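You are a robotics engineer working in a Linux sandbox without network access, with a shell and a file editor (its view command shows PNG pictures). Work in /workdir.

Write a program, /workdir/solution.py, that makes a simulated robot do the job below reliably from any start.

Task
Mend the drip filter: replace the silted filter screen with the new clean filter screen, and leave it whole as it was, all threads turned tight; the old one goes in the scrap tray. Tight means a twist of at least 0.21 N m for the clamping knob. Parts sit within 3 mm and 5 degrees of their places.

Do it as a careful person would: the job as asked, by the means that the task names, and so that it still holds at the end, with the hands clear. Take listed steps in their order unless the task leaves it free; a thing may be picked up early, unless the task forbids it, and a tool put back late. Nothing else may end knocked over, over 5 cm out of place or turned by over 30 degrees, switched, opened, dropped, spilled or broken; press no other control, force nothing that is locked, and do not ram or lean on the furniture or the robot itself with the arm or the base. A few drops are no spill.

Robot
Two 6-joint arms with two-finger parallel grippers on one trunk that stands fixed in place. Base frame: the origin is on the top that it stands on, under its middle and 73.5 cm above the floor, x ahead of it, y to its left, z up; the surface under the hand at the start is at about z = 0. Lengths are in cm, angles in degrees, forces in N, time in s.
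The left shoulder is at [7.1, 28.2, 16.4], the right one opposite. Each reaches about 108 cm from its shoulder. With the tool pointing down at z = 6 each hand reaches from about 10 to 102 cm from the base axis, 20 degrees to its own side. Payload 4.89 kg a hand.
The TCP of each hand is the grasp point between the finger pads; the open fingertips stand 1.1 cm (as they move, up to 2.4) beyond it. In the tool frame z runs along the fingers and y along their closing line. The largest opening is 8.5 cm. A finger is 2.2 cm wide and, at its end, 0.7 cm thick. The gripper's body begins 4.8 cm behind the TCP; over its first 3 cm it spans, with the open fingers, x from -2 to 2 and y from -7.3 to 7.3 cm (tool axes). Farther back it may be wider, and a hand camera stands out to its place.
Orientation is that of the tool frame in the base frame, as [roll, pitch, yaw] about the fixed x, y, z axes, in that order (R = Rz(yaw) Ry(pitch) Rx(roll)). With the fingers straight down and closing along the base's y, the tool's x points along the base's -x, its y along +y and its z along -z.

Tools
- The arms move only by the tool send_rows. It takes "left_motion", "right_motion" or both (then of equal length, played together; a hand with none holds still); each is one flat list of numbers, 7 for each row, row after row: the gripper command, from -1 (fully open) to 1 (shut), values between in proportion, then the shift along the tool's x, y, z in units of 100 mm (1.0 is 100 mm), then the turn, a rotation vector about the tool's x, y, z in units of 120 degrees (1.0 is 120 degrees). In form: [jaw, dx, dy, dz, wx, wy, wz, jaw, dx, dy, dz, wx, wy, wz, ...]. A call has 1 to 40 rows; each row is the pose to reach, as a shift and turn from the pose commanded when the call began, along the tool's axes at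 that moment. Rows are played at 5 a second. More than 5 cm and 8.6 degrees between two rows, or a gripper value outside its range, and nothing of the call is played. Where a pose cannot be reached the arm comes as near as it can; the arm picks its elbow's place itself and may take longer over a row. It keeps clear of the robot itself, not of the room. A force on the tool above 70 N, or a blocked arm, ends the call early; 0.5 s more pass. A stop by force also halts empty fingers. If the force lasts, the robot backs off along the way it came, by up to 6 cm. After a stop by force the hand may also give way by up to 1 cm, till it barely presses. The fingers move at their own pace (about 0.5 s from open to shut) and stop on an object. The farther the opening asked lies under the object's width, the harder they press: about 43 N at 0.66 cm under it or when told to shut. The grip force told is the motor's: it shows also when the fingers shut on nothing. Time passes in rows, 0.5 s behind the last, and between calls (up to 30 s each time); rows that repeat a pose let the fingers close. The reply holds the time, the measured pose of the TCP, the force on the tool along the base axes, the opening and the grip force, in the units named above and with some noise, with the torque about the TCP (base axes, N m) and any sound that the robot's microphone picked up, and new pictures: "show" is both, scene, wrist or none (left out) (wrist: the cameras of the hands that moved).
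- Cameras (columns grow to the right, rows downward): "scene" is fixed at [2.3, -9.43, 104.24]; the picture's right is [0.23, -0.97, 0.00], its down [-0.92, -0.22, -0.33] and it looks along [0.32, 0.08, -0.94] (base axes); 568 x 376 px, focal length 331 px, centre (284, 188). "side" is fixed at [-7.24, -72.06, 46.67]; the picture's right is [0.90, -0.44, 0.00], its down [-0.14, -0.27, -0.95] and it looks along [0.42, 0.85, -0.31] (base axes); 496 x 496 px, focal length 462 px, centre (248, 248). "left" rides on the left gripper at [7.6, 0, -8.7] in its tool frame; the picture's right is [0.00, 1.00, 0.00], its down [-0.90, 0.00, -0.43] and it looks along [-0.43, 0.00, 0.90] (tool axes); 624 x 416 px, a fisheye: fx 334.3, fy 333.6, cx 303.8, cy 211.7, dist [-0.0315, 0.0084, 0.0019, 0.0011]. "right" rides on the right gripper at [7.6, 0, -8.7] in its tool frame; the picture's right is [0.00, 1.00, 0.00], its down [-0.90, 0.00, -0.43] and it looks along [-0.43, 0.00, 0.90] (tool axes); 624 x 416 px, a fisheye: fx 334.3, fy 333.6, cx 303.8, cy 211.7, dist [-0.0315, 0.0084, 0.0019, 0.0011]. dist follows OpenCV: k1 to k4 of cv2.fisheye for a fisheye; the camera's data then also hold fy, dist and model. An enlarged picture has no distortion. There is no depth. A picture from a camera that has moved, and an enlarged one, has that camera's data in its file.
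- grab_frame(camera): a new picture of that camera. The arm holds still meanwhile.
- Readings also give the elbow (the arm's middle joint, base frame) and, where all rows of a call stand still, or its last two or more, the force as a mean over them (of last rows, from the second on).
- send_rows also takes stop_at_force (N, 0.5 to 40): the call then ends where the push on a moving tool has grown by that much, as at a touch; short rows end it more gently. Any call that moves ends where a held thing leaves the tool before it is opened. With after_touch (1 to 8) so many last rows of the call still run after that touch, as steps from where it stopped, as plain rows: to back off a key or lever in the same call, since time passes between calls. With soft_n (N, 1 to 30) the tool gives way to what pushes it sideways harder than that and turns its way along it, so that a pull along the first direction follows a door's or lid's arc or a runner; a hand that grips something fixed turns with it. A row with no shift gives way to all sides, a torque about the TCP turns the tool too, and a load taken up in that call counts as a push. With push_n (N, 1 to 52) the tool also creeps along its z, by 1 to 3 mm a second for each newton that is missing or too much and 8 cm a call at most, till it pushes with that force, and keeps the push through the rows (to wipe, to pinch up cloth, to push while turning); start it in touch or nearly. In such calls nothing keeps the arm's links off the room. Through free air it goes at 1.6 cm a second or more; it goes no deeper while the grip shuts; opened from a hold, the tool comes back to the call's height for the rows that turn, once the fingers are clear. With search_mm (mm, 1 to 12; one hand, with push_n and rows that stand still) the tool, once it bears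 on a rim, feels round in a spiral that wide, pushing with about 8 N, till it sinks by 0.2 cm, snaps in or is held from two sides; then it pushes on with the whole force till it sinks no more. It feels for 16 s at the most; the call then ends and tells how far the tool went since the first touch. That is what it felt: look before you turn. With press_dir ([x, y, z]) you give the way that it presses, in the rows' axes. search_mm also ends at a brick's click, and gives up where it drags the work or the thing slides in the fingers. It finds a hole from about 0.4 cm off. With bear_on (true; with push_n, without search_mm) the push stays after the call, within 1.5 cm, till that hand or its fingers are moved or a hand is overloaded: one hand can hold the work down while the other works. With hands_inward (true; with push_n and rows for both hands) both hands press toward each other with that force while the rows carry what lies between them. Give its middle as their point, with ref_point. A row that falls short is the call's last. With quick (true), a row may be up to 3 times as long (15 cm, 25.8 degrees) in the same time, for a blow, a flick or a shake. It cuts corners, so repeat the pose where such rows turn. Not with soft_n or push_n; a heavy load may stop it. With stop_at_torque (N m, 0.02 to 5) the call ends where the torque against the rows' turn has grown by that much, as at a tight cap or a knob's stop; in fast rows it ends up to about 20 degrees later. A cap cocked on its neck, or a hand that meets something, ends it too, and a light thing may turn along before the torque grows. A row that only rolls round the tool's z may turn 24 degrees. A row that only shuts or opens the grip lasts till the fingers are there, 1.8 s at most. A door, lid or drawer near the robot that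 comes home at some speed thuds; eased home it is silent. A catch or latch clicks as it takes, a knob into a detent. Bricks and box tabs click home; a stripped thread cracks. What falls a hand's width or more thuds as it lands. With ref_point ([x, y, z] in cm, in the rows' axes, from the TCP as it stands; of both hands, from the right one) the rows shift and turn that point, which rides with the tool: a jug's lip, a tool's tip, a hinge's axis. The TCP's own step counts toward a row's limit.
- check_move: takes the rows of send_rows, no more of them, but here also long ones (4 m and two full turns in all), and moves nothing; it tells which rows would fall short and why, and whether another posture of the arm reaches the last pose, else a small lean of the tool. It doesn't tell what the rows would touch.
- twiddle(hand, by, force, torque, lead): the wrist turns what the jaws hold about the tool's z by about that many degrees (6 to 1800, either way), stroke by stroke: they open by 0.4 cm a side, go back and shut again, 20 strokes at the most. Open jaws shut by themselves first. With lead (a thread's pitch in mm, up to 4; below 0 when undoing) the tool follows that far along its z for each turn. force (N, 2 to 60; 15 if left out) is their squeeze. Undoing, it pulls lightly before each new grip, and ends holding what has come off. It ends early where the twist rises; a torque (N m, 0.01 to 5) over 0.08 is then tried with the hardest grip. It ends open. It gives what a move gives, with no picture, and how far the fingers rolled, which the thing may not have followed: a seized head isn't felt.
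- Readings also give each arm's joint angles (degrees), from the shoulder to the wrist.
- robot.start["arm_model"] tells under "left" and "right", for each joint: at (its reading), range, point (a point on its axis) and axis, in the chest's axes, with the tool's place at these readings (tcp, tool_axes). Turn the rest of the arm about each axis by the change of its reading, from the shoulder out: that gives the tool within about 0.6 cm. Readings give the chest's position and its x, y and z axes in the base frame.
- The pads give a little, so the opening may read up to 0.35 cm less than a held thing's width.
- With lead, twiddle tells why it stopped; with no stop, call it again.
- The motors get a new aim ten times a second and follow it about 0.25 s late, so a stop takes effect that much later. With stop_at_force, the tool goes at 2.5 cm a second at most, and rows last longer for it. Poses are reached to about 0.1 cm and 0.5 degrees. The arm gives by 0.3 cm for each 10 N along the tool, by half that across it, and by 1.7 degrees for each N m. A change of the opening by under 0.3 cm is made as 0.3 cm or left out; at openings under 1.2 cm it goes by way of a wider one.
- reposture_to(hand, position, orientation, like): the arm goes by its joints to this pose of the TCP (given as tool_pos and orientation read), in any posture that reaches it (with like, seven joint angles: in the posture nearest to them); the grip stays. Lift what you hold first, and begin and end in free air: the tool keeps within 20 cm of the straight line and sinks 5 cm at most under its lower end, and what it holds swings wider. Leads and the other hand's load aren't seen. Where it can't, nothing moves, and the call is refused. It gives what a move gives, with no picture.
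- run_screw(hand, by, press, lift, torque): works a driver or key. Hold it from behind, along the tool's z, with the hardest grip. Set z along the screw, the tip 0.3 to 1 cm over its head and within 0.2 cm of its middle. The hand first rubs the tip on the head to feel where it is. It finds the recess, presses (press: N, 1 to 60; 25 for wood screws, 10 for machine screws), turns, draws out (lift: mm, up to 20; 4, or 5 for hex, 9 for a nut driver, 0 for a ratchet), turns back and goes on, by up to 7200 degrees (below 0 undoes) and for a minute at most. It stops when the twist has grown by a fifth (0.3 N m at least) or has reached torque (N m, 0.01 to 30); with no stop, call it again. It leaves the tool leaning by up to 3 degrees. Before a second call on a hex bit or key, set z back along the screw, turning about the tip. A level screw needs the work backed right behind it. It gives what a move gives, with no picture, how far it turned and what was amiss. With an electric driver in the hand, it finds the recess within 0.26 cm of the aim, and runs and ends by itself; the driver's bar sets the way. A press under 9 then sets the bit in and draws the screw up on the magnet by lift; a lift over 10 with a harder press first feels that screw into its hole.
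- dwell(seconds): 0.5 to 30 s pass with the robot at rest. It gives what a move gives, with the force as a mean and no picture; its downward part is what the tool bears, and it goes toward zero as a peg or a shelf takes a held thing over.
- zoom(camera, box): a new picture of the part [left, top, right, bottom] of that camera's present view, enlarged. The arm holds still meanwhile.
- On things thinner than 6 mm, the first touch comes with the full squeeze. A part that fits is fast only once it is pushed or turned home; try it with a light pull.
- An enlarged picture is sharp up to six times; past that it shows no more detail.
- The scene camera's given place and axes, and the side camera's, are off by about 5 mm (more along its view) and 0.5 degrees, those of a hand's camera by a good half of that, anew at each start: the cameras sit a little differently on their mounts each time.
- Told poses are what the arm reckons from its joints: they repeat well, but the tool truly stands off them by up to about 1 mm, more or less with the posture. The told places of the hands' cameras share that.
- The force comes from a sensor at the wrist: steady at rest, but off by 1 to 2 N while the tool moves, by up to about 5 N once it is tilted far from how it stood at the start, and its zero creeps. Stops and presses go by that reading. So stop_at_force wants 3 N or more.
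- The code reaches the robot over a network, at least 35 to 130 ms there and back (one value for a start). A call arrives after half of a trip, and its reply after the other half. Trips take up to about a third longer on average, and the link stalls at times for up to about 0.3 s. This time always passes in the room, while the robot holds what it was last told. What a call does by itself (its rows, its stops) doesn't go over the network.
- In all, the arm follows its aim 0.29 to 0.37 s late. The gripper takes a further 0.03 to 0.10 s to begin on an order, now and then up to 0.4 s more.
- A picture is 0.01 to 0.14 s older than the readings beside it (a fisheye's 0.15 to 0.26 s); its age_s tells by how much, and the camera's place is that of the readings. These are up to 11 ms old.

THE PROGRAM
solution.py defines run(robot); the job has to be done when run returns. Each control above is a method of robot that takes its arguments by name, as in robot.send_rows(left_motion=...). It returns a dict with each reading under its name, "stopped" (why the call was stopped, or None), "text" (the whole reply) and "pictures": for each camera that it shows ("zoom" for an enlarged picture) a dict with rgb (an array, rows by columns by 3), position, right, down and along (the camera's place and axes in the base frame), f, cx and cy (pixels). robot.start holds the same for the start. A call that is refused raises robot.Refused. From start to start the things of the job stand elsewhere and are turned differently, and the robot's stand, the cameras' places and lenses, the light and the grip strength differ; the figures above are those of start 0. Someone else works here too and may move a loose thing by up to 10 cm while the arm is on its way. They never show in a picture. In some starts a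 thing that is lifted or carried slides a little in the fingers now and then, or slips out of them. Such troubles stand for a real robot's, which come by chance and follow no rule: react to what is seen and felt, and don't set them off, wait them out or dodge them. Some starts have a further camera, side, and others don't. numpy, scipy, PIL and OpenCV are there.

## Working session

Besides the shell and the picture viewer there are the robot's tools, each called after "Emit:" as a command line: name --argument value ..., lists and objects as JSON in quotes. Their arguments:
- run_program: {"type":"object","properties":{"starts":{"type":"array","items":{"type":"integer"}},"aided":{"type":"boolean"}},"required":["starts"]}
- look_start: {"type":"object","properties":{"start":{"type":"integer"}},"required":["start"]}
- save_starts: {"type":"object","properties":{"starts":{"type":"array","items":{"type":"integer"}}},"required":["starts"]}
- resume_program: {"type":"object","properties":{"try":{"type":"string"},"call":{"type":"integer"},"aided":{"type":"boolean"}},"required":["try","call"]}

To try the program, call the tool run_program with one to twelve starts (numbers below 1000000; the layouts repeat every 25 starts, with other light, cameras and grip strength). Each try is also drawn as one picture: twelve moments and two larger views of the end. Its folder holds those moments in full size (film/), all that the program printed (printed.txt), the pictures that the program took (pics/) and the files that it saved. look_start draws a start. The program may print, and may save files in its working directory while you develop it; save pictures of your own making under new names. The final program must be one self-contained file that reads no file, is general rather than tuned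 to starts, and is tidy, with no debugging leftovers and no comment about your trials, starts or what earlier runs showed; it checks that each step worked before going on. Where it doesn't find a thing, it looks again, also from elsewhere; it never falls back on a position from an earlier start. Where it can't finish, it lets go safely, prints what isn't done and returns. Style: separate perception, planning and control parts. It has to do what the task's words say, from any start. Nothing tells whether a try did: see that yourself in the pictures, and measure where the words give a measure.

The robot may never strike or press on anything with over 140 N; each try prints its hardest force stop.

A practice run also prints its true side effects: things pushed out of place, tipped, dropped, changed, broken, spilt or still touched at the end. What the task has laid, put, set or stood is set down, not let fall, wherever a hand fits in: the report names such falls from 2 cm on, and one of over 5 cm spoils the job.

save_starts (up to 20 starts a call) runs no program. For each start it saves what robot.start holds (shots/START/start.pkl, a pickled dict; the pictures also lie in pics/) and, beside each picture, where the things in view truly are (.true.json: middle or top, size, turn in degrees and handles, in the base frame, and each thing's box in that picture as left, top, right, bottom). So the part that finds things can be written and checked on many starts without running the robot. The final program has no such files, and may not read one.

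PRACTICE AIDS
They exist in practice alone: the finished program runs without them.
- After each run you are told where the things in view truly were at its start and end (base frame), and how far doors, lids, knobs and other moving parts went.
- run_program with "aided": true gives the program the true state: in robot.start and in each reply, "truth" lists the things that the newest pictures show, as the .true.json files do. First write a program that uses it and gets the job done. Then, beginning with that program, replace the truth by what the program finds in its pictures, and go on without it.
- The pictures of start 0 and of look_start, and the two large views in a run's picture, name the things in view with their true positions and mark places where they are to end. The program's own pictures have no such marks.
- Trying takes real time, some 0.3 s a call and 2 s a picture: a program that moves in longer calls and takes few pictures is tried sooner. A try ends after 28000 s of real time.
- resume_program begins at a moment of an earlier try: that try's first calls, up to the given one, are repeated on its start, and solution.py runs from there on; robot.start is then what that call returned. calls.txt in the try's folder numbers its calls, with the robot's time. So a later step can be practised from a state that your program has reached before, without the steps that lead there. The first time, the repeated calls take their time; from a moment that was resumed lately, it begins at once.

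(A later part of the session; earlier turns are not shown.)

```bash
cd /workdir; cat src/40_plan.py
```

```text
# ======================================================================================
# Planning: the arm's kinematics, the bench's solids, grasps and free places
# ======================================================================================


FINGER_REACH = 2.3  # how far the fingertips stand beyond the TCP
SAFE_HEIGHT = 20.0  # what is above this passes over everything on the board
UPRIGHT = 30.0      # a part that tilts less than this is taken from above
CAMERA_PLACE = np.array([7.6, 0.0, -8.7])
YAWS = sorted(range(-165, 181, 15), key=abs)


def pointing_down(yaw=0.0, lean=0.0):
    """A tool orientation. At yaw 0 the camera is on the robot's side; a lean lifts it."""
    return rotation(yaw * UP) @ rotation([0, lean, 0]) @ np.diag([-1.0, 1.0, -1.0])


def yaw_and_swing(R):
    """Splits a tool orientation into a yaw and the turn that then takes its axis off the plumb."""
    swing = rotation_onto(-UP, R[:, 2])
    return heading_of(-(swing.T @ R)[:, 0]), rotation_vector(swing)


class Linkage:
    """An arm's joints and links."""

    def __init__(self, start, side):
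        model = start["arm_model"][side]
        chest = Pose(np.array(start["chest position"], float), np.array(start["chest axes"], float).T)
        self.at, self.range = np.array(model["at"], float), np.array(model["range"], float)
        self.points, self.axes = chest.apply(model["point"]), np.array(model["axis"], float) @ chest.R.T
        tool_axes = Rotation.from_matrix(np.array(model["tool_axes"], float).T).as_matrix()
        self.tool = chest @ Pose(np.array(model["tcp"], float), tool_axes)

    def forward(self, joints):
        """The tool's pose, and each joint's point and axis."""
        moved, points, axes = Pose(np.zeros(3)), [], []
        turns = rotation(self.axes * (joints - self.at)[:, None])
        for point, axis, turn in zip(self.points, self.axes, turns):
            points.append(moved.apply(point))
            axes.append(moved.R @ axis)
            moved = moved @ Pose(point - turn @ point, turn)
        return moved @ self.tool, np.array(points), np.array(axes)

    def solve(self, goal, near):
        """Joint angles for a tool pose, in the posture of `near`; None if there are none."""
        joints = np.array(near, float)
        for _ in range(40):
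            tool, points, axes = self.forward(joints)
            error = np.concatenate([goal.p - tool.p, 0.5 * rotation_vector(goal.R @ tool.R.T)])
            if np.linalg.norm(error) < 0.05:
                joints[6] = (joints[6] + 180) % 360 - 180
                room = np.minimum(joints - self.range[:, 0], self.range[:, 1] - joints)
                return joints if np.delete(room, 2).min() > 4 else None
            jacobian = np.concatenate([np.radians(np.cross(axes, tool.p - points)), 0.5 * axes], axis=1)
            step = jacobian @ np.linalg.solve(jacobian.T @ jacobian + 1e-3 * np.eye(6), error)
            joints += step / max(1, np.abs(step).max() / 15)
        return None

    def spheres(self, joints):
        """The arm from its shoulder to its wrist, as middles and radii."""
        _, points, axes = self.forward(joints)
        outward = unit(np.dot(points[1] - points[0], axes[1]) * axes[1])
        elbow = points[3] + outward * np.dot(points[1] - points[3], outward)
        bones = ((points[1], elbow, 8.0), (points[3], points[4], 5.5), (points[4], points[5], 5.5))
        middles = np.concatenate([np.linspace(a, b, 6) for a, b, _ in bones])
        return middles, np.repeat([radius for *_, radius in bones], 6)


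def hand_spheres(opening):
    """The hand in its own frame, as middles and radii that include the room each needs."""
    pad, knuckle = opening / 2 + 0.35, 3.2 + opening / 4
    spheres = [(x, y, z, 0.45) for x in (-0.75, 0.75) for y in (-pad, pad) for z in (FINGER_REACH - 0.35, 0.5, -0.9)]
    spheres += [(0, y, -2.0, 1.4) for y in (-pad - 0.7, pad + 0.7)]
    spheres += [(0, y, -3.9, 1.7) for y in (-pad - 1.4, pad + 1.4)]
    spheres += [(0, y, -6.8, 2.3) for y in np.linspace(-knuckle, knuckle, 5)]
    spheres += [(0, 0, z, 4.5) for z in (-11, -15)] + [(0, 0, z, 5.5) for z in (-19.5, -24.5)]
    spheres += [(8.2, 0, -9.9, 2.8), (5.0, 0, -11.5, 2.5)]
    spheres = np.array(spheres)
    return spheres[:, :3], spheres[:, 3]


@dataclass
class Solid:
    """A box, or a cylinder about its z, given by its middle and its half sizes."""
    pose: Pose
    half: tuple
    round: bool = False

    @classmethod
    def standing(cls, pose, half, top, round=False):
        return cls(Pose(at_height(pose.p, top - 20), pose.R), (*half, 20), round)

    @classmethod
    def ball(cls, middle, radius):
        return cls(Pose(middle), (radius, radius, radius), True)

    @classmethod
    def of(cls, shape, pose):
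        return cls(Pose(shape.middle(pose), pose.R), (shape.radius, shape.radius, shape.height / 2), True)

    def distance(self, points):
        local = np.abs(self.pose.inverse().apply(points))
        beyond = local - self.half
        if self.round:
            beyond = np.stack([np.hypot(local[..., 0], local[..., 1]) - self.half[0], beyond[..., 2]], axis=-1)
        return np.linalg.norm(np.maximum(beyond, 0), axis=-1) + np.minimum(beyond.max(axis=-1), 0)


ROBOT_SOLIDS = (Solid.standing(Pose(np.array([1.0, 0, 0])), (7, 7), 14, True),
                Solid(Pose(np.array([-3.0, 0, 40])), (4, 4, 40), True),
                *(Solid.standing(Pose(np.array([6.0, y, 0])), (10, 10), 10, True) for y in (-42, 42)))


class Bench:
    """What is known of where things are."""

    def __init__(self):
        self.board = self.board_half = self.head = self.tray = None
        self.fixtures = list(ROBOT_SOLIDS)
        self.stack = [SILTED, CONE, HOUSING, KNOB]  # the parts in their places on the rod
        self.loose = {}                             # the poses of other parts, as last seen

    def seat(self, part):
        return Pose(at_height(self.head.p, part.seat))

    def pose_of(self, part):
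        return self.seat(part) if part in self.stack else self.loose.get(part)

    def forget(self, part):
        self.loose.pop(part, None)
        if part in self.stack:
            self.stack.remove(part)

    def add_leaflet(self, foot):
        lean, half_width = rotation([0, 28, 0]), LEAFLET_WIDTH / 2 + 2
        self.fixtures += [Solid(Pose(foot + lean @ [8, 0, 15], lean), (8, half_width, 16)),
                          Solid.standing(Pose(foot + [17, 0, 0]), (15, half_width), 3)]

    def surroundings(self, part):
        """The round things that may hide some of a part."""
        return [(other, self.seat(other)) for other in (CUP, ROD, *self.stack) if other is not part]

    def is_round_rod(self, part, pose):
        inside = pose.inverse().apply(at_height(self.head.p, min(ROD_TIP, pose.p[2] + 1.0)))
        return np.hypot(*inside[:2]) < part.radius and pose.tilt < UPRIGHT and ROD.seat - 1 < pose.p[2] < ROD_TIP + 0.3

    def floors(self):
        return [Solid.standing(Pose(np.zeros(3)), (200, 200), 0),
                Solid.standing(self.board, self.board_half, BOARD_TOP),
                Solid.standing(self.head, PLATE_HALF, PLATE_TOP),
                Solid.standing(self.tray, TRAY_HALF, TRAY_FLOOR)]

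    def on_ground(self, places):
        """The places, set on whatever is under them."""
        places = np.array(places, float)
        places[..., 2] = 0
        tops = [(floor.pose.p[2] + floor.half[2]) * (floor.distance(places - UP) < 0) for floor in self.floors()]
        places[..., 2] = np.max(tops, axis=0)
        return places

    def furniture(self):
        """The solids that are no parts."""
        pipes = self.head @ Pose(PIPE_HEIGHT * UP, rotation([0, 90, 0]))
        solids = [*self.fixtures, Solid(pipes, (COLLAR_RADIUS, COLLAR_RADIUS, PIPE_REACH), True),
                  Solid.standing(self.head, (5.5, 2.4), PIPE_HEIGHT),
                  Solid.standing(self.head, (CUP.radius, CUP.radius), CUP.seat + CUP.height, True)]
        for side in (*np.diag(TRAY_HALF - 0.2), *-np.diag(TRAY_HALF - 0.2)):
            solids.append(Solid.standing(self.tray @ Pose(at_height(side, 0)), TRAY_HALF - np.abs(side), TRAY_RIM))
        return solids

    def obstacles(self, without=None):
        solids, pose = self.furniture(), self.pose_of(without)
        if pose is None or not self.is_round_rod(without, pose):
            solids += [Solid.of(part, self.seat(part)) for part in (ROD, *self.stack)]
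        return solids + [Solid.of(part, pose) for part, pose in self.loose.items() if part is not without]

    def open_ground(self):
        """Places where a part may have come to rest."""
        places = self.on_ground(bench_grid(0.8))
        return places[gap(self.furniture(), places + 2.8 * UP) > 0]


def gap(solids, middles, radii=0.0):
    """For each of the spheres, the free room round it."""
    return np.min([solid.distance(middles) for solid in solids], axis=0) - radii


def opening_for(part):
    return 2 * part.radius * (1 + part.lobes) + 1.4


def lean_for(hold):
    """The hand's lean that stands a held part upright, or lays one level that is upside down."""
    lean = float(np.degrees(np.arctan2(hold.axis[0], -hold.axis[2])))
    return lean - 90 * np.sign(lean) if abs(lean) > 90 else lean


def resting_on(point, part, hold, R):
    """The tool pose, of about the orientation R, at which the held part rests on a point."""
    if angle_between(R @ hold.axis, UP) < 45:
        R = rotation_onto(R @ hold.axis, UP) @ R
    lowest = (hold.apply(part.outline()) @ R.T)[:, 2].min()
    return Pose(point - at_height(R @ part.middle(hold), lowest), R)


def is_in_tray(part, pose, tray):
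    outline = tray.inverse().apply(pose.apply(part.outline()))
    return np.all(np.abs(outline[:, :2]) < TRAY_HALF + 0.3) and outline[:, 2].min() < TRAY_FLOOR + 0.6


class Planner:
    """Chooses poses for the working arm."""

    def __init__(self, bench, arm):
        self.bench, self.linkage, self.posture = bench, arm.linkage, arm.joints

    def joints_at(self, tool):
        return self.linkage.solve(tool, self.posture)

    def room(self, tool, opening, without=None):
        """How near the hand and arm come to any obstacle; below 0 where the pose will not do."""
        middles, radii = hand_spheres(opening)
        obstacles = self.bench.obstacles(without)
        room = gap(obstacles, tool.apply(middles), radii).min()
        if room < 0:
            return room
        joints = self.joints_at(tool)
        if joints is None or self.joints_at(Pose(at_height(tool.p, SAFE_HEIGHT + 8), tool.R)) is None:
            return -np.inf
        around = obstacles[len(ROBOT_SOLIDS):] + self.bench.floors()
        return min(room, gap(around, *self.linkage.spheres(joints)).min())

    def roomiest(self, tools, opening, without=None, enough=1.5):
        """The first of the tool poses with enough room, else the one with the most."""
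        best, most = None, 0.0
        for tool in tools:
            room = self.room(tool, opening, without)
            if room > most:
                best, most = tool, room
            if room > enough:
                break
        if best is None:
            raise Trouble("there is no room for the hand")
        return best

    def over_floor(self, tool, opening):
        """The tool pose, raised as far as the hand needs to clear what is under it."""
        middles, radii = hand_spheres(opening)
        return tool.shifted(max(0.0, 0.12 - gap(self.bench.floors(), tool.apply(middles), radii).min()) * UP)

    def grasps_from_above(self, part, pose):
        lean = rotation_onto(UP, pose.axis) if pose.tilt > 2 else np.eye(3)
        for yaw in YAWS:
            yield self.over_floor(Pose(pose.apply(part.grip * UP), lean @ pointing_down(yaw)), opening_for(part))

    def grasps_to_turn(self, part, pose):
        """Leaning grasps on a fallen part, from which the hand can give it a quarter turn toward upright."""
        upside_down, opening = pose.tilt > 110, opening_for(part)
        turn = pose.tilt - 90 * upside_down
        pinch = pose.apply((part.height - part.pinch if upside_down and part.is_long else part.pinch) * UP)
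        sides = YAWS if pose.tilt > 172 else [heading_of(pose.axis)]
        for share, camera_up, side in itertools.product((0.5, 0.4, 0.6, 0.3, 0.7, 0.2, 0.8), (1, -1), sides):
            R = pointing_down(side + 90 - 90 * camera_up, camera_up * share * turn)
            tool = self.over_floor(Pose(pinch - 0.8 * R[:, 2], R), opening)
            hold, (across, _, along) = tool.inverse() @ pose, tool.inverse().apply(pinch)
            turned = resting_on(at_height(self.bench.board.p, PLATE_TOP), part, hold, pointing_down(0, lean_for(hold)))
            if abs(across) < 0.85 and along < FINGER_REACH - 0.3 and self.over_floor(turned, opening).p[2] < turned.p[2] + 1:
                yield tool

    def grasp(self, part, pose):
        grasps = self.grasps_from_above if pose.tilt < UPRIGHT else self.grasps_to_turn
        return self.roomiest(grasps(part, pose), opening_for(part), part)

    def set_down(self, part, hold, place):
        """The tool pose at which the held part, or else a fingertip, just rests on a place."""
        tools = (resting_on(place, part, hold, pointing_down(yaw, lean_for(hold))) for yaw in YAWS)
        return self.roomiest((self.over_floor(tool, opening_for(part)) for tool in tools), opening_for(part), part)

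    def sees(self, tool, target, part):
        """Whether the line from the hand's camera to a target passes the arm and the obstacles."""
        joints = self.joints_at(tool)
        if joints is None:
            return False
        sight = np.linspace(tool.apply(CAMERA_PLACE), target, 10)[1:-2]
        shoulder = [Solid.ball(middle, radius) for middle, radius in zip(*self.linkage.spheres(joints))][:3]
        return gap(self.bench.obstacles(part) + shoulder, sight).min() > 0.5

    def viewpoint(self, target, z, offset, opening, part=None):
        """A plumb hand at a height, its TCP ahead of and beside the target by `offset`, seen from its camera."""
        tools = [Pose(at_height(target, z) + rotation(yaw * UP) @ at_height(offset, 0), pointing_down(yaw)) for yaw in YAWS]
        clear = (tool for tool in tools if self.sees(tool, target, part))
        return self.roomiest(itertools.chain(clear, tools), opening, part)

    def free_places(self, part, hold):
        """Places on the board to set the held part down and take it again; the roomy and near ones first."""
        bench = self.bench
        places = bench.board.apply(grid(*(np.arange(5 - half, half - 5, 2.0) for half in bench.board_half), BOARD_TOP))
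        obstacles = bench.obstacles(part) + bench.floors()[2:]
        room = np.min([gap(obstacles, places), gap(obstacles, places + 9 * UP) - 2, gap(ROBOT_SOLIDS, places) - 6], axis=0)
        merit = np.minimum(room, 10) - 0.1 * np.linalg.norm(places - bench.head.p, axis=1)
        for place in places[peaks(places, np.where(room > 3, merit, -np.inf), 12, 5.0)]:
            try:
                self.grasp(part, self.set_down(part, hold, place) @ hold)
            except Trouble:
                continue
            yield place

    def path(self, start, joints, goal):
        """Poses between two high ones that keep the wrist within its range and the hand off the robot."""
        end = self.joints_at(goal)
        if end is None:
            raise Trouble(f"{np.round(goal.p, 1)} is out of reach")
        (yaw, swing), (last_yaw, last_swing) = yaw_and_swing(start.R), yaw_and_swing(goal.R)
        wrist_turn = (end[6] - end[0]) - (joints[6] - joints[0])
        turn = wrist_turn + (last_yaw - yaw - wrist_turn + 180) % 360 - 180
        near_robot = min(start.p[0], goal.p[0]) < 18 and level_distance(start.p, goal.p) > 8
        count = max(int(abs(turn) / 80) + 1, 2 * near_robot)
        poses = []
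        for share in np.arange(1, count) / count:
            point = start.p + share * (goal.p - start.p)
            point[0] = max(point[0], 24.0) if near_robot else point[0]
            R = rotation(swing + share * (last_swing - swing)) @ pointing_down(yaw + share * turn)
            poses.append(Pose(point, R))
        return poses + [goal]
```

```bash
cd /workdir; cat src/50_arm.py src/60_scout.py
```

```text
# ======================================================================================
# Control: one arm
# ======================================================================================

ROW_SHIFT, ROW_TURN, ROW_ROLL, MOST_ROWS = 4.0, 8.0, 22.0, 40
WIDEST = 8.5


class Slipped(Trouble):
    """The held part has left the fingers."""


class Arm:
    """Moves a hand through poses in the base frame and keeps its latest readings."""

    def __init__(self, robot, side):
        self.robot, self.side = robot, side
        self.linkage = Linkage(robot.start, side)
        self._read(robot.start)
        self.aim = self.pose
        self.opening = self.width

    def _read(self, reply):
        def reading(name):
            return np.array(reply[f"{self.side}_{name}"], float)

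        R = Rotation.from_euler("xyz", reading("orientation"), degrees=True).as_matrix()
        self.pose = Pose(reading("tool_pos"), R)
        self.joints = reading("joint angles")
        self.width = float(reading("gripper_width"))
        self.force, self.moment = reading("contact_force"), reading("moment")

    def _order(self, control, **arguments):
        """Works one of the robot's controls; returns why it stopped, if it did."""
        try:
            reply = control(**arguments)
        except self.robot.Refused as refusal:
            raise Trouble(f"the robot refused: {refusal}") from refusal
        self._read(reply)
        return reply["stopped"]

    def _play(self, steps, goal, **options):
        """Plays rows of (shift, turn) in the tool's axes; returns why they stopped, if they did."""
        jaw = 1 - 2 * self.opening / WIDEST
        rows = [float(x) for shift, turn in steps for x in (np.clip(jaw, -1, 1), *shift / 10, *turn / 120)]
        stopped = self._order(self.robot.send_rows, **{f"{self.side}_motion": rows}, **options)
        self.aim = self.pose if stopped or "push_n" in options else goal
        if stopped and "left the tool" in stopped:
            raise Slipped("the part slipped out of the fingers")
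        return stopped

    def _trim_aim(self):
        """In free air, a lasting gap between aim and pose means that the aim has drifted."""
        gap = self.pose.p - self.aim.p
        turn = rotation_vector(self.pose.R @ self.aim.R.T)
        self.aim = Pose(self.pose.p - np.clip(gap, -0.04, 0.04), rotation(-np.clip(turn, -0.15, 0.15)) @ self.pose.R)

    def _line(self, goal, pace, rest, **options):
        shift = self.aim.R.T @ (goal.p - self.aim.p)
        turn = rotation_vector(self.aim.R.T @ goal.R)
        count = int(max(np.linalg.norm(shift) / pace, np.linalg.norm(turn) / ROW_TURN)) + 1
        if count + rest > MOST_ROWS:
            halfway = self.aim.toward(goal, 0.5)
            return self._line(halfway, pace, 0, **options) or self._line(goal, pace, rest, **options)
        shares = [min(k / count, 1) for k in range(1, count + rest + 1)]
        return self._play([(shift * s, turn * s) for s in shares], goal, **options)

    def move(self, goal, pace=ROW_SHIFT, rest=1):
        """Goes straight to a pose through free air."""
        stopped = self._line(goal, pace, rest)
        if not stopped and not self.is_at(goal, 0.3):
            stopped = self._line(goal, pace, 3)
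        self._trim_aim()
        if stopped or not self.is_at(goal, 0.6):
            raise Trouble(f"the {self.side} hand did not get to {np.round(goal.p, 1)}: {stopped or 'it fell short'}")

    def settle(self, goal, pace=ROW_SHIFT):
        """Like move, but as exactly as the arm allows."""
        self.move(goal, pace, rest=2)
        for _ in range(2):
            if not self.is_at(goal, 0.07):
                self.move(goal, pace, rest=2)

    def raise_to(self, z):
        if self.aim.p[2] < z - 0.3:
            self.move(Pose(at_height(self.aim.p, z), self.aim.R), pace=3.0)

    def is_at(self, goal, slack):
        turn = np.linalg.norm(rotation_vector(self.pose.R.T @ goal.R))
        return np.linalg.norm(self.pose.p - goal.p) < slack and turn < 6 * slack

    def feel(self, goal, force=4.0, pace=0.4):
        """Goes slowly toward a pose; returns whether a touch ended that early."""
        touched = self._line(goal, pace, 1, stop_at_force=force)
        if not touched and not self.is_at(goal, 0.6):
            self._trim_aim()
            raise Trouble(f"the {self.side} hand fell short of {np.round(goal.p, 1)}")
        return bool(touched)

    def roll(self, degrees, to=None, pace=ROW_ROLL, **options):
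        """Turns the hand about its own axis, clockwise seen from behind, on its way to a point."""
        to = self.aim.p if to is None else to
        shift = self.aim.R.T @ (to - self.aim.p)
        count = int(abs(degrees) / pace) + 1
        steps = [(shift * k / count, degrees * UP * k / count) for k in range(1, count + 1)]
        return self._play(steps, Pose(to, self.aim.R @ rotation(degrees * UP)), **options)

    def follow(self, poses):
        steps = [self.aim.inverse() @ pose for pose in poses]
        if self._play([(step.p, rotation_vector(step.R)) for step in steps], poses[-1]):
            raise Trouble("the hand was stopped")

    def stand(self, rows=2, **options):
        return self._play([(np.zeros(3), np.zeros(3))] * rows, self.aim, **options)

    def open(self, width):
        self.opening = min(width, WIDEST)
        self.stand(1)

    def shut(self):
        self.opening = 0.0
        self.stand(2)

    def can_reach(self, goal):
        """Asks the robot whether it would get straight to a pose without meeting itself."""
        step = self.aim.inverse() @ goal
        row = [float(x) for x in (0, *step.p / 10, *rotation_vector(step.R) / 120)]
        return "fall short" not in self.robot.check_move(**{f"{self.side}_motion": row})["text"]

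    def wind_wrist(self, angle):
        """Rolls the hand until its last joint reads this angle."""
        if self.roll(self.joints[6] - angle):
            raise Trouble("the wrist was stopped")

    def twist_to(self, torque):
        """Turns what is between the fingers clockwise, stroke by stroke; returns whether it took that torque."""
        stopped = self._order(self.robot.twiddle, hand=self.side, by=180, force=30, torque=torque, lead=10 * PITCH)
        self.aim, self.opening = self.pose, self.width
        return "torque asked" in (stopped or "")


class Pilot:
    """Takes the working hand, and what it holds, from place to place over the top of things."""

    def __init__(self, arm, planner):
        self.arm, self.planner = arm, planner
        self.load = None  # the held part
        self.hold = None  # its pose in the tool's frame

    @property
    def load_pose(self):
        return self.arm.pose @ self.hold

    @property
    def holds_from_above(self):
        return angle_between(self.hold.axis, -UP) < 20

    def safe_z(self, R):
        """The TCP height at which the hand and its load clear everything."""
        middles, radii = hand_spheres(self.arm.width)
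        lowest = ((middles @ R.T)[:, 2] - radii).min()
        if self.load:
            lowest = min(lowest, (self.hold.apply(self.load.outline()) @ R.T)[:, 2].min())
        return SAFE_HEIGHT - lowest

    def rise(self):
        self.arm.raise_to(self.safe_z(self.arm.aim.R))

    def travel(self, goal):
        arm = self.arm
        if level_distance(arm.aim.p, goal.p) > 0.3 or not arm.is_at(Pose(arm.pose.p, goal.R), 0.3):
            self.rise()
            high = Pose(at_height(goal.p, max(goal.p[2], self.safe_z(goal.R))), goal.R)
            for pose in self.planner.path(arm.aim, arm.joints, high):
                arm.move(Pose(at_height(pose.p, max(pose.p[2], self.safe_z(pose.R))), pose.R), rest=0)
        if arm.aim.p[2] - goal.p[2] > 3 and not arm.can_reach(goal):
            raise Trouble(f"the arm would meet the robot at {np.round(goal.p, 1)}")
        arm.settle(goal, pace=3.0)

    def look_at(self, target, offset=(0, 0), z=0.0, part=None):
        """Goes to a safe height over a point, with the TCP so far ahead of it and beside it."""
        z = max(z, self.safe_z(pointing_down()))
        self.travel(self.planner.viewpoint(target, z, offset, self.arm.width, part))


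# ======================================================================================
# Control: going to look
# ======================================================================================

OVERVIEWS = ((40, 6, 52), (28, -10, 50), (30, 28, 50), (46, 34, 50))
CALIBRATION_POSES = (((0, 0, 30), 0), ((7.6, 0, 28), 0), ((7.6, 0, 22.5), 0), ((0, 6, 24), 0), ((0, -6, 24), 0),
                     ((0, 0, 22.5), -90), ((0, 0, 22.5), 90), ((0, 0, 22.5), 0))
SIDE_LOOKS = ((-2, 0), (5, 9), (5, -9), (6, 0))
STRAIGHT_DOWN = CAMERA_PLACE[:2]  # the offset that puts the camera right over what it looks at


def is_convincing(fit, upright=True):
    """A part that is seen from the side shows its edges less well."""
    return fit.score > (0.55 if upright else 0.4)


class Scout:
    """Takes the hand's camera where it can see, and keeps the bench's record up to date."""

    def __init__(self, eye, pilot, bench):
        self.eye, self.pilot, self.arm, self.bench = eye, pilot, pilot.arm, bench

    # ---- the things that stay

    def overviews(self):
        """Wide pictures straight down on the bench, from one place after another."""
        R = pointing_down(lean=25.5)
        for place in OVERVIEWS:
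            self.pilot.travel(Pose(np.array(place, float) - R @ CAMERA_PLACE, R))
            yield self.eye.wide()

    def survey(self):
        bench = self.bench
        for view in self.overviews():
            if bench.board is None:
                try:
                    view.gain = self.eye.gain = white_balance(view)
                    bench.board, bench.board_half = find_board(view)
                except Trouble:
                    continue
                board_end = bench.board.p[0] + np.abs(bench.board.R[0, :2]) @ bench.board_half
                if (leaflet := find_leaflet(view, board_end - 1)) is not None:
                    bench.add_leaflet(leaflet)
            bench.head = bench.head or find_plan(view, HEAD_PLAN, 0.6)
            bench.tray = bench.tray or find_plan(view, TRAY_PLAN, 0.8)
            if bench.head and bench.tray:
                for fit in sightings(view, CLEAN, bench.open_ground())[:1]:
                    bench.loose[CLEAN] = fit.pose
                return
        raise Trouble("the board, the filter or the scrap tray was not found")

    def find_head(self):
        for view in self.overviews():
            if head := find_plan(view, HEAD_PLAN, 0.6):
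                self.bench.head = head
                return
        raise Trouble("the filter was not found")

    def find_tray(self):
        self.pilot.look_at(self.bench.tray.p, (5, 0), z=30.0)
        for view in itertools.chain([self.eye.wide()], self.overviews()):
            if tray := find_plan(view, TRAY_PLAN, 0.8):
                self.bench.tray = tray
                return
        raise Trouble("the scrap tray was not found")

    def note_rod(self, point):
        self.bench.head = Pose(at_height(point, 0), self.bench.head.R)

    def find_rod(self):
        """Measures the rod's place from straight above it."""
        for attempt in range(3):
            if attempt:
                self.find_head()
            seat = self.bench.seat(ROD)
            self.pilot.look_at(ROD.top(seat), STRAIGHT_DOWN)
            fit = fit_near(self.eye.close_up(ROD.top(seat)[None], 1.9), ROD, seat, 1.3)
            if fit.score > 0.65:
                return self.note_rod(fit.pose.p)
        raise Trouble("the rod was not found")

    def calibrate(self):
        """Learns how the camera sits on the hand by looking at the clamping knob from all round."""
        knob, seen = self.bench.seat(KNOB), []
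        for offset, yaw in CALIBRATION_POSES:
            self.pilot.travel(Pose(at_height(knob.p, 0) + offset, pointing_down(yaw)))
            view = self.eye.close_up(knob.apply(KNOB.outline()), 1.2)
            fit = fit_near(view, KNOB, knob, 1.6)
            if fit.score < 0.3:
                break
            bore = refine([view], KNOB_BORE, fit.pose, (0.2, 0.2, 0, 0, 0, 0), reaches=(6, 4, 3))
            seen.append((view, view.project(KNOB.top(bore.pose))))
            self.eye.mount, top, error = solve_mount(seen, knob.p)
            knob = Pose(at_height(top, KNOB.seat))
            if len(seen) == len(CALIBRATION_POSES) and error < 0.03:
                return self.note_rod(top)
        self.eye.mount = None
        self.find_head()
        raise Trouble("the views of the clamping knob do not agree")

    def is_bare_board(self, place, radius):
        self.pilot.look_at(place, STRAIGHT_DOWN)
        view, points = self.eye.wide(), place + shift_grid([1, 0, 0], [0, 1, 0], radius, 0.5)
        load = cv2.convexHull(view.project(self.pilot.load_pose.apply(self.pilot.load.outline())).astype(np.float32))
        pixels = view.project(points)
        hidden = np.array([cv2.pointPolygonTest(load, tuple(pixel), True) > -4 for pixel in pixels])
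        return np.maximum(sample(view.colour("wood"), pixels), hidden).mean() > 0.9

    # ---- the parts

    def confirm(self, part, pose, reach):
        """The part's pose, if a close-up from here shows it near the given one; else None."""
        view = self.eye.close_up(pose.apply(part.outline()), reach)
        fit = fit_near(view, part, pose, reach, 0.3, 2.0, self.bench.surroundings(part))
        return fit.pose if is_convincing(fit, pose.tilt < UPRIGHT) else None

    def look_for(self, part, pose):
        self.pilot.look_at(part.middle(pose), part=part)
        return self.confirm(part, pose, 1.8)

    def examine(self, part, middle):
        """The part's pose, in whatever posture, if views from three sides show it near a point; else None."""
        views = []
        for offset in SIDE_LOOKS:
            if len(views) < 3:
                with contextlib.suppress(Trouble):
                    self.pilot.look_at(middle, offset, part=part)
                    views.append(self.eye.close_up(middle[None], part.height / 2 + 3.5))
        if len(views) < 2:
            return None
        fit = fit_anyhow(views, part, middle, 1.8, self.bench.surroundings(part))
        if not is_convincing(fit, False) or max(colour_share(view, part, fit.pose)[0] for view in views) < 0.35:
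            return None
        return part.flipped(fit.pose) if part is SILTED and fit.pose.tilt > 90 else fit.pose

    def search(self, part):
        """Looks for a part all over the bench, and on the rod."""
        bench, tried = self.bench, []
        for view in self.overviews():
            poses = [fit.pose for fit in sightings(view, part, bench.open_ground(), lying=True)[:2]]
            if colour_share(view, part, bench.seat(part))[0] > 0.25:
                poses.insert(0, bench.seat(part))
            for middle in map(part.middle, poses):
                if sum(np.linalg.norm(middle - other) < 1.5 for other in tried) < 2:
                    tried.append(middle)
                    if pose := self.examine(part, middle):
                        return pose
        raise Trouble(f"the {part.name} was not found")

    def find_part(self, part):
        """The part's pose; the hand is left at a safe height over it."""
        bench = self.bench
        known = bench.pose_of(part)
        pose = known and self.look_for(part, known)
        if not pose and part in bench.stack:
            self.find_head()
            pose = self.look_for(part, bench.seat(part))
        if not pose:
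            bench.forget(part)
            pose = self.search(part)
        if part in bench.stack:
            self.note_rod(pose.p)
        else:
            bench.loose[part] = pose
        return pose

    def check_hold(self):
        """Measures how the held part sits in the fingers; returns whether the picture showed that."""
        part, tool, expected = self.pilot.load, self.arm.pose, self.pilot.load_pose
        if self.arm.width < part.radius:
            raise Slipped(f"the {part.name} is no longer in the fingers")
        fit = fit_held(self.eye.close_up(expected.apply(part.outline()), 0.9), part, tool, expected)
        if seen := is_convincing(fit, self.pilot.holds_from_above):
            self.pilot.hold = tool.inverse() @ fit.pose
        return seen
```

```bash
cd /workdir; cat src/70_job.py src/80_run.py
```

```text
# ======================================================================================
# Control: handling the parts
# ======================================================================================

WRIST_SWEEP = 155.0        # a stroke takes the last joint from this angle to its opposite
THREAD_MOUTH = 17.45       # the height of the knob's underside where its thread begins to take
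TIGHTENING_TORQUE = 0.37   # N m; the knob counts as tight from 0.21 on


class Fitter:
    """Takes, lays down, fits and screws the filter's parts. Each skill checks its own outcome."""

    def __init__(self, scout):
        self.scout, self.pilot, self.arm, self.bench = scout, scout.pilot, scout.arm, scout.bench
        self.planner = self.pilot.planner

    # ---- taking and letting go

    def reach_for(self, part, pose):
        """Brings the open fingers round a part; returns its pose as seen from there."""
        arm, scout = self.arm, self.scout
        grasp = self.planner.grasp(part, pose)
        top = max(pose.apply(part.outline())[:, 2].max(), ROD_TIP * self.bench.is_round_rod(part, pose))
        back = (pose.axis if 2 < pose.tilt < UPRIGHT else UP) * (top + FINGER_REACH + 1.2 - grasp.p[2])
        arm.open(opening_for(part))
        self.pilot.travel(grasp.shifted(back))
        seen = scout.confirm(part, pose, 1.2)
        if seen is None:
            raise Trouble(f"the {part.name} is no longer where it was")
        grasp = self.planner.over_floor(grasp.shifted(part.middle(seen) - part.middle(pose)), arm.opening)
        arm.settle(grasp.shifted(back))
        if arm.feel(grasp) and arm.pose.p[2] > grasp.p[2] + 0.3:
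            raise Trouble(f"the fingers met something at the {part.name}")
        pose = scout.confirm(part, seen, 0.6) or seen
        centred = Pose(at_height(grasp.p + part.middle(pose) - part.middle(seen), arm.aim.p[2]), grasp.R)
        if level_distance(arm.pose.p, centred.p) > 0.07:
            arm.settle(centred)
        return pose

    def shut_on(self, part):
        self.arm.shut()
        if not 1.7 * part.radius < self.arm.width < 2.1 * part.radius:
            raise Trouble(f"the fingers did not shut on the {part.name}")

    def lift(self):
        """Lifts the held part; one that is round the rod is drawn straight off it."""
        part, pose = self.pilot.load, self.pilot.load_pose
        if self.bench.is_round_rod(part, pose):
            tool = self.over_rod(pose.p[2] + 0.3) if pose.tilt > 2 else self.arm.aim
            clear = tool.shifted((ROD_TIP + 0.5 - pose.p[2]) * UP)
            if pose.tilt > 2 and self.arm.feel(tool, force=12) or self.arm.feel(clear, force=8, pace=0.5):
                self.let_go()
                raise Trouble(f"the {part.name} sticks on the rod")
        self.pilot.rise()

    def pick_up(self, part):
        pose = self.reach_for(part, self.scout.find_part(part))
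        self.shut_on(part)
        if part is KNOB and self.bench.is_round_rod(part, pose):
            pose = self.unscrew(pose)
        self.note_load(part, pose)
        self.lift()

    def note_load(self, part, pose):
        self.bench.forget(part)
        self.pilot.load, self.pilot.hold = part, self.arm.pose.inverse() @ pose

    def take(self, part):
        """Ends with the part held from above. One that has fallen over is stood up first."""
        for _ in range(6):
            if self.pilot.load is None:
                self.pick_up(part)
            if self.pilot.holds_from_above:
                return
            self.park()
            pose = self.bench.loose[part]
            if pose.tilt < UPRIGHT:
                self.bench.loose[part] = self.scout.examine(part, part.middle(pose)) or pose
        raise Trouble(f"the {part.name} could not be stood upright")

    def note_release(self):
        self.bench.loose[self.pilot.load] = self.pilot.load_pose
        self.pilot.load = None

    def let_go(self):
        self.arm.open(opening_for(self.pilot.load))
        self.note_release()
        self.pilot.rise()

    def recover(self, slipped):
        """After a trouble: takes the hand back to a safe height, open unless it carries a part."""
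        if slipped:
            self.pilot.load = None
            self.arm.stand(8)
        if self.pilot.load:
            return self.lift()
        if self.arm.opening == 0:
            self.arm.open(self.arm.width + 1.8)
        self.pilot.rise()

    # ---- laying down

    def set_down(self, place):
        part, arm, pilot = self.pilot.load, self.arm, self.pilot
        self.scout.check_hold()
        pilot.travel(self.planner.set_down(part, pilot.hold, place).shifted(3.2 * UP))
        self.scout.check_hold()
        tool = self.planner.over_floor(resting_on(place, part, pilot.hold, arm.aim.R), arm.width)
        arm.settle(tool.shifted(3.0 * UP))
        if not arm.feel(tool.shifted(-1.0 * UP), force=3.0, pace=0.3):
            raise Trouble(f"nothing bore the {part.name} where it was to stand")
        if arm.pose.p[2] > tool.p[2] + 0.5:
            self.scout.check_hold()
            if resting_on(place, part, pilot.hold, arm.aim.R).p[2] < arm.pose.p[2] - 0.8:
                raise Trouble(f"something is in the way of the {part.name}")
        self.let_go()

    def park(self):
        """Sets the held part down on the board."""
        for place in self.planner.free_places(self.pilot.load, self.pilot.hold):
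            if self.scout.is_bare_board(place, 3.0):
                return self.set_down(place)
        raise Trouble("there is no free place on the board")

    def scrap(self):
        self.scout.find_tray()
        self.set_down(at_height(self.bench.tray.p, TRAY_FLOOR))
        if not self.is_scrapped():
            raise Trouble(f"the {SILTED.name} is not in the tray")

    def is_scrapped(self):
        pose = self.scout.find_part(SILTED)
        self.scout.find_tray()
        return is_in_tray(SILTED, pose, self.bench.tray)

    # ---- putting on the rod

    def over_rod(self, z):
        """The tool pose that holds the part upright on the rod's axis, its underside at a height."""
        return resting_on(at_height(self.bench.head.p, z), self.pilot.load, self.pilot.hold, self.arm.aim.R)

    def measure_hold(self):
        """A part whose hold cannot be measured is set down, to be taken afresh."""
        if not self.scout.check_hold():
            name = self.pilot.load.name
            self.park()
            raise Trouble(f"it was unclear how the {name} sat in the fingers")

    def lower_to(self, z, slack):
        """Lowers the held part along the rod until it bears; returns whether it got down to z."""
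        if not self.arm.feel(self.over_rod(z - 0.6)):
            raise Trouble(f"nothing bore the {self.pilot.load.name} on the rod")
        if self.pilot.load_pose.p[2] > z + 0.25:
            self.scout.check_hold()
        return self.pilot.load_pose.p[2] < z + slack

    def slip_onto_rod(self, z, slack, wrist=None):
        """Brings the held part over the rod and down it, until its underside is at a height."""
        arm = self.arm
        self.scout.find_rod()
        self.measure_hold()
        self.pilot.travel(self.over_rod(SAFE_HEIGHT))
        if wrist is not None:
            arm.wind_wrist(wrist)
        self.measure_hold()
        arm.settle(self.over_rod(ROD_TIP + 0.6), pace=1.0)
        if self.lower_to(z, slack):
            return
        arm.settle(self.over_rod(self.pilot.load_pose.p[2] + 0.4))
        if self.lower_to(z, slack):
            return
        arm.stand(push_n=6, search_mm=4)
        if level_distance(self.pilot.load_pose.p, self.bench.head.p) < 0.5:
            self.scout.note_rod(self.pilot.load_pose.p)
        arm.move(arm.aim.shifted(0.15 * UP))
        if not self.lower_to(z, slack):
            raise Trouble(f"the {self.pilot.load.name} did not go down the rod")

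    def put_on_rod(self):
        part = self.pilot.load
        self.slip_onto_rod(part.seat, 0.9)
        self.let_go()
        self.check_seat(part)

    def check_seat(self, part):
        seat = self.bench.seat(part)
        pose = self.scout.look_for(part, seat)
        if not pose or np.linalg.norm(part.middle(pose) - part.middle(seat)) > 0.3 or pose.tilt > 3.5:
            raise Trouble(f"the {part.name} does not sit in its place")
        self.bench.forget(part)
        self.bench.stack.append(part)

    # ---- the clamping knob

    def stroke(self, degrees, z, **options):
        """Turns the gripped knob, following its thread from the TCP height z; returns whether that was stopped."""
        return self.arm.roll(degrees, at_height(self.bench.head.p, z - PITCH * degrees / 360), **options)

    def regrip(self, wrist, z):
        arm = self.arm
        arm.open(opening_for(KNOB))
        arm.wind_wrist(wrist)
        centred = Pose(at_height(self.bench.head.p, z), pointing_down(yaw_and_swing(arm.aim.R)[0]))
        if not arm.is_at(centred, 0.1):
            arm.settle(centred)
        self.shut_on(KNOB)

    def comes_up(self):
        """Whether the gripped knob follows a light pull."""
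        start = self.arm.aim
        if self.arm.feel(start.shifted(0.5 * UP), pace=0.1):
            self.arm.move(start)
            return False
        return True

    def unscrew(self, pose):
        """Undoes the gripped knob until it is free; returns its pose then."""
        arm = self.arm
        z, grip = arm.aim.p[2], arm.aim.p[2] - pose.p[2]
        if pose.p[2] > THREAD_MOUTH - 0.2 and self.comes_up():
            return pose.shifted((arm.pose.p[2] - z) * UP)
        self.scout.note_rod(pose.p)
        for _ in range(14):
            self.regrip(-WRIST_SWEEP, z)
            if self.stroke(-2 * WRIST_SWEEP, z):
                raise Trouble("the hand was stopped while undoing the clamping knob")
            z = arm.aim.p[2]
            if z - grip > THREAD_MOUTH - 0.15 and self.comes_up():
                return Pose(arm.pose.p - grip * UP)
        raise Trouble("the clamping knob does not come off")

    def start_thread(self):
        """Sets the held knob on the rod's tip and gives it its first turn."""
        self.slip_onto_rod(THREAD_MOUTH, 0.22, wrist=WRIST_SWEEP)
        self.note_release()
        start, rod = self.arm.aim.shifted(-0.08 * UP), self.bench.head.p
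        turns = np.linspace(0, 2 * WRIST_SWEEP - 10, MOST_ROWS - 1)
        self.arm.follow([start.turned(rotation(-turn * UP), rod).shifted(-PITCH * turn / 360 * UP) for turn in turns])
        self.arm.open(opening_for(KNOB))
        self.pilot.rise()

    def is_knob_on_thread(self):
        pose = self.scout.find_part(KNOB)
        return self.bench.is_round_rod(KNOB, pose) and pose.tilt < 4 and pose.p[2] < THREAD_MOUTH + 0.25

    def run_down(self):
        """Turns the knob down until it bears on the housing."""
        arm = self.arm
        pose = self.reach_for(KNOB, self.bench.pose_of(KNOB))
        self.scout.note_rod(pose.p)
        z, grip, stalls = arm.aim.p[2], arm.aim.p[2] - pose.p[2], 0
        for stroke in range(14):
            self.regrip(WRIST_SWEEP, z)
            pace = ROW_ROLL if z - grip > KNOB.seat + 0.25 else ROW_TURN
            stalls += bool(self.stroke(2 * WRIST_SWEEP, z, pace=pace, stop_at_torque=0.14))
            z = arm.aim.p[2]
            if stalls and z - grip < KNOB.seat + 0.3:
                return
            if stalls > 2 or stroke == 0 and self.comes_up():
                break
        self.note_load(KNOB, self.unscrew(Pose(arm.pose.p - grip * UP)))
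        raise Trouble("the clamping knob did not run down its thread")

    def tighten(self):
        """Tightens the knob between the fingers, and tries that torque once more with a fresh grip."""
        self.arm.open(opening_for(KNOB))
        self.arm.wind_wrist(60.0)
        reached = 0
        for _ in range(4):
            reached += self.arm.twist_to(TIGHTENING_TORQUE)
            if reached == 2:
                self.arm.open(opening_for(KNOB))
                return self.pilot.rise()
        raise Trouble("the clamping knob does not get tight")

    def screw_on(self):
        if self.pilot.load or not self.is_knob_on_thread():
            self.take(KNOB)
            self.start_thread()
            if not self.is_knob_on_thread():
                raise Trouble("the clamping knob did not take the thread")
        self.run_down()
        self.tighten()
        self.check_seat(KNOB)


# ======================================================================================
# The job
# ======================================================================================

ATTEMPTS = 8
SPARE_ARM_PATH = (((45, -45, 52), -25), ((32, -70, 58), -65), ((19.3, -78, 62), -90))


class Job:
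    def __init__(self, robot):
        self.bench = Bench()
        self.arm, self.spare_arm = Arm(robot, "left"), Arm(robot, "right")
        self.pilot = Pilot(self.arm, Planner(self.bench, self.arm))
        self.scout = Scout(Eye(robot, self.arm), self.pilot, self.bench)
        self.fitter = Fitter(self.scout)

    def steps(self):
        fitter = self.fitter
        return [("clear the other arm away", self.make_room),
                ("find the things", self.scout.survey),
                ("calibrate the camera", self.scout.calibrate),
                ("take off the clamping knob", lambda: self.bring(KNOB, fitter.park)),
                ("take off the housing", lambda: self.bring(HOUSING, fitter.park)),
                ("take off the pressure cone", lambda: self.bring(CONE, fitter.park)),
                ("put the silted screen in the scrap tray", lambda: self.bring(SILTED, fitter.scrap)),
                ("fit the clean screen", lambda: self.bring(CLEAN, fitter.put_on_rod)),
                ("fit the pressure cone", lambda: self.bring(CONE, fitter.put_on_rod)),
                ("fit the housing", lambda: self.bring(HOUSING, fitter.put_on_rod)),
                ("screw the clamping knob tight", fitter.screw_on),
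                ("see that the silted screen is still in the tray", self.check_scrap)]

    def make_room(self):
        """Swings the arm that is not needed out to its own side."""
        spare = self.spare_arm
        spare.raise_to(45.0)
        for point, yaw in SPARE_ARM_PATH:
            spare.move(Pose(np.array(point, float), pointing_down(yaw)), rest=0)
        self.bench.fixtures += [Solid.ball(*sphere) for sphere in zip(*spare.linkage.spheres(spare.joints))][:2]
        self.arm.raise_to(40.0)

    def bring(self, part, deliver):
        self.fitter.take(part)
        deliver()

    def check_scrap(self):
        if self.pilot.load or not self.fitter.is_scrapped():
            self.bring(SILTED, self.fitter.scrap)

    def attempt(self, name, step):
        """Tries a step until it has worked; returns whether it has."""
        for _ in range(ATTEMPTS):
            try:
                step()
                return True
            except Trouble as trouble:
                print(f"While trying to {name}: {trouble}.")
                self.recover(trouble)
        return False

    def recover(self, trouble):
        for _ in range(3):
            try:
                return self.fitter.recover(isinstance(trouble, Slipped))
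            except Trouble as further_trouble:
                trouble = further_trouble

    def withdraw(self):
        """Sets down what is still held, and takes the hand clear."""
        if self.pilot.load:
            self.fitter.park()
        self.arm.raise_to(38.0)

    def do(self):
        steps = self.steps()
        while steps and self.attempt(*steps[0]):
            print(f"Done: {steps.pop(0)[0]}.")
        if not self.attempt("take the hand clear", self.withdraw):
            steps.append(("take the hand clear", self.withdraw))
        print("Not done: " + "; ".join(name for name, _ in steps) if steps else "The filter is mended.")


def run(robot):
    Job(robot).do()
```

```bash
cd /workdir; cat dev/trace.py dev/env.py dev/t11.py dev/x3.py cl.sh
```

```text
# ---- dev tracing
import pickle as _pk, time as _time, traceback as _tb
np.set_printoptions(precision=2,suppress=True,linewidth=200)
_log=open('log.txt','w'); _S=dict(t=0,n=0,truth={},depth=0)
def print(*a):
    _log.write('%6.1f '%_S['t']+' '*_S['depth']+' '.join(str(x) for x in a)+'\n'); _log.flush()
_TN={'clamping knob':'clamping knob','housing':'filter housing','pressure cone':'pressure cone','clean screen':'clean filter screen','silted screen':'silted filter screen','rod':'filter head'}
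def _err(shape,pose):
    t=_S['truth'].get(_TN.get(shape.name))
    if not t: return ''
    return 'err %s true tilt %s'%(shape.middle(pose)-t['centre'],t['tilt'])
class _Robot:
    def __init__(s,r): s._r=r; s.start=r.start
    def __getattr__(s,k):
        f=getattr(s._r,k)
        if k=='Refused': return f
        def g(**kw):
            r=f(**kw); _S['t']=r.get('clock',_S['t']); _S['last']=r
            if r.get('pictures'):
                _S['truth']={t['name']:t for t in r.get('truth',[])}; _S['n']+=1
                j=_S['job']
                _pk.dump(dict(pic=list(r['pictures'].values())[0],truth=r.get('truth'),tool=(j.arm.pose.p,j.arm.pose.R),gain=j.scout.eye.gain,mount=j.scout.eye.mount and (j.scout.eye.mount.p,j.scout.eye.mount.R),head=j.bench.head and (j.bench.head.p,j.bench.head.R)),open('d%03d_%s.pkl'%(_S['n'],k),'wb'))
            if k=='send_rows' and r['stopped'] and 'left_motion' in kw: print('  stop:',r['stopped'][11:40],r['left_tool_pos'],r['left_contact_force'],r['left_moment'],r['left_gripper_width'])
            return r
        return g
def _wrap(cls,name,after=None):
    f=getattr(cls,name)
    def g(self,*a,**k):
        if not after: print(name,*[x.name for x in a if isinstance(x,Shape)]); _S['depth']+=1
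        try: r=f(self,*a,**k)
        finally:
            if not after: _S['depth']-=1
        if after: print(name,after(self,r,*a))
        return r
    setattr(cls,name,g)
def _wrapf(name,after):
    f=globals()[name]
    def g(*a,**k):
        r=f(*a,**k); t=after(r,*a)
        if t: print(name,t)
        return r
    globals()[name]=g
_wrapf('fit_near',lambda r,v,sh,*a: v.dist is None and '#%d %s %.2f %s tilt %.1f %s'%(_S['n'],sh.name,r.score,sh.middle(r.pose),r.pose.tilt,_err(sh,r.pose)))
_wrapf('fit_held',lambda r,v,sh,tool,ex: '#%d %s %.2f moved %s swing %.1f tilt %.1f %s'%(_S['n'],sh.name,r.score,tool.R.T@(sh.middle(r.pose)-sh.middle(ex)),angle_between(r.pose.axis,ex.axis),r.pose.tilt,_err(sh,r.pose)))
_wrapf('solve_mount',lambda r,s,g: len(s)==8 and '%s %s %s err %.3f'%(r[0].p,rotation_vector(r[0].R),r[1],r[2]))
_wrapf('sightings',lambda r,v,sh,*a: '#%d %s '%(_S['n'],sh.name)+' '.join('%.2f%s'%(f.score,sh.middle(f.pose).round(1)) for f in r[:3])+' true %s'%(_S['truth'].get(_TN[sh.name]) or {}).get('centre'))
_wrapf('find_plan',lambda r,*a: '#%d %s'%(_S['n'],r and (r.p,round(heading_of(r.R[:,0])))))
_wrapf('find_leaflet',lambda r,*a: str(r))
for _m in 'pick_up set_down put_on_rod unscrew start_thread run_down tighten recover'.split(): _wrap(Fitter,_m)
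_wrap(Fitter,'shut_on',lambda s,r,p:'w %.2f F %s'%(s.arm.width,s.arm.force))
_wrap(Fitter,'stroke',lambda s,r,*a:'%s F %s M %s'%(s.arm.pose.p,s.arm.force,s.arm.moment))
_wrap(Fitter,'lower_to',lambda s,r,*a:'%s underside %s rod %s F %s'%(r,s.pilot.load_pose.p,s.bench.head.p[:2],s.arm.force))
_wrap(Arm,'twist_to',lambda s,r,n:'%s rolled %s'%(r,_S['last'].get('fingers rolled')))
_wrapf('fit_anyhow',lambda r,v,sh,*a: '#%d %s %.2f ev %.0f col %.2f %s tilt %.1f hd %.0f %s'%(_S['n'],sh.name,r.score,r.evidence,max(colour_share(x,sh,r.pose)[0] for x in v),sh.middle(r.pose),r.pose.tilt,heading_of(r.pose.axis),_err(sh,r.pose)))
_wrap(Scout,'is_bare_board',lambda s,r,p,*a:'%s %s'%(p,r))
def run(robot):
    r=_Robot(robot); j=_S['job']=Job(r); j.robot=r
    try: DEV(j) if 'DEV' in globals() else j.do()
    except Exception: print(_tb.format_exc())
import sys,glob,pickle,os,time
sys.path.insert(0,'/workdir')
from mont import mont
for _f in sorted(glob.glob('/workdir/src/*.py')):
    exec(compile(open(_f).read(),_f,'exec'))
def load(run,s,tag='*'):
    return [dict(pickle.load(open(f,'rb')),file=f) for f in sorted(glob.glob(f'/workdir/runs/{run}_start{s}/d*_{tag}.pkl'))]
def starts(run): return sorted(int(d.split('start')[-1]) for d in glob.glob(f'/workdir/runs/{run}_start*'))
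def truth(e,name):
    for t in e.get('truth') or []:
        if t['name']==name: return t
def bgr(rgb): return cv2.cvtColor(np.ascontiguousarray(rgb),cv2.COLOR_RGB2BGR)
def draw(view,items,im=None):
    im=bgr(view.rgb) if im is None else im
    for sh,po in items:
        for u,v in seen_edges(view,sh,po)[1]: cv2.circle(im,(int(u*4),int(v*4)),4,(0,255,0),-1,cv2.LINE_AA,2)
    return im
np.set_printoptions(precision=2,suppress=True,linewidth=170)
src=open('/workdir/dev/t8.py').read().split("def one")[0]; exec(src)
def one(c):
    s,n,name=c; sh=PARTS[name]; e=L(s,n); t=truth(e,TN[name]); v=V(e)
    e1=L(s,1); v1=View(e1['pic'],None,e['gain'])
    B=Bench(); B.board,B.board_half=find_board(v1); B.head=Pose(*e['head']); B.tray=find_plan(v1,TRAY_PLAN,0.8)
    lf=find_leaflet(v1,B.board.p[0]+np.abs(B.board.R[0,:2])@B.board_half-1)
    if lf is not None: B.add_leaflet(lf)
    t0=time.time(); F=sightings(v,sh,B.open_ground(),lying=True); t1=time.time()
    d=[np.linalg.norm(sh.middle(f.pose)-t['centre']) for f in F]
    k=int(np.argmin(d)) if d else -1
    return '%s %s #%d %s tilt %d %s rank %d err %s scores %s %.1fs'%('BAD' if k!=0 or d[k]>2 else '   ',s,n,name,t['tilt'],t['centre'],k,sh.middle(F[k].pose)-t['centre'] if F else None,np.array([f.score for f in F[:4]]),t1-t0)
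for r in Pool(2).map(one,cases):
    if r[:3]=='BAD' or 'tilt 0 ' not in r: print(r)
def DEV(j):
    a,f,sc,P,B=j.arm,j.fitter,j.scout,j.pilot,j.bench
    j.make_room(); sc.survey(); j.calibrate()
    rng=np.random.default_rng(int(B.head.p[0]*10))
    for part in (CLEAN,KNOB,HOUSING,CONE,SILTED):
        try:
            j.attempt('take',lambda: j.bring(part,lambda:None),tries=2)
            places=f.planner.free_places(); place=places[0] if part is not SILTED else B.tray.p
            mode=rng.integers(3) if part.height>3 else 1+rng.integers(3)%2*(rng.random()<0.8)
            if mode==2:
                lean=60 if part.height>3 else 75
                goal=f.planner.roomiest((Pose(at_height(place,24),pointing_down(y,lean)) for y in YAWS),5.0)
                P.travel(goal); a.open(8)
            elif mode==1:
                P.look_at(place+[0,-6,0]); a.opening=8; a.move(a.aim.shifted([0,10,0]))
            else:
                P.look_at(place); a.open(8)
            P.load=None; j.robot.dwell(seconds=3)
            P.look_at(place)
            t=None
            for v in sc.overviews():
                t=_S['truth'].get(_TN[part.name])
                if t: break
            print('DROP',part.name,'mode',mode,'from',place,'#%d'%_S['n'],t and (t['centre'],t['yaw'],t['tilt']))
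            if not t: continue
            c=np.array(t['centre'])
            P.look_at(c); base=a.aim
            for dy in (0,-9,9):
                a.settle(base.shifted(dy*base.R[:,1])); sc.eye.close_up(c[None],part.height/2+3.5)
            B.fixtures.append(Solid(Pose(c),(part.height/2+1,)*2+(c[2],),True))
        except Trouble as e:
            print('TROUBLE',e); P.load=None; a.open(8)
            if part in B.stack: break
    P.rise()
sed -E 's/\(left hand\): //; s/stopped in row ([0-9]+) the force on the tool changed/STOP\1/; s/ +/ /g; s/\[ /[/g; s/ \]/]/g' "$@"
```

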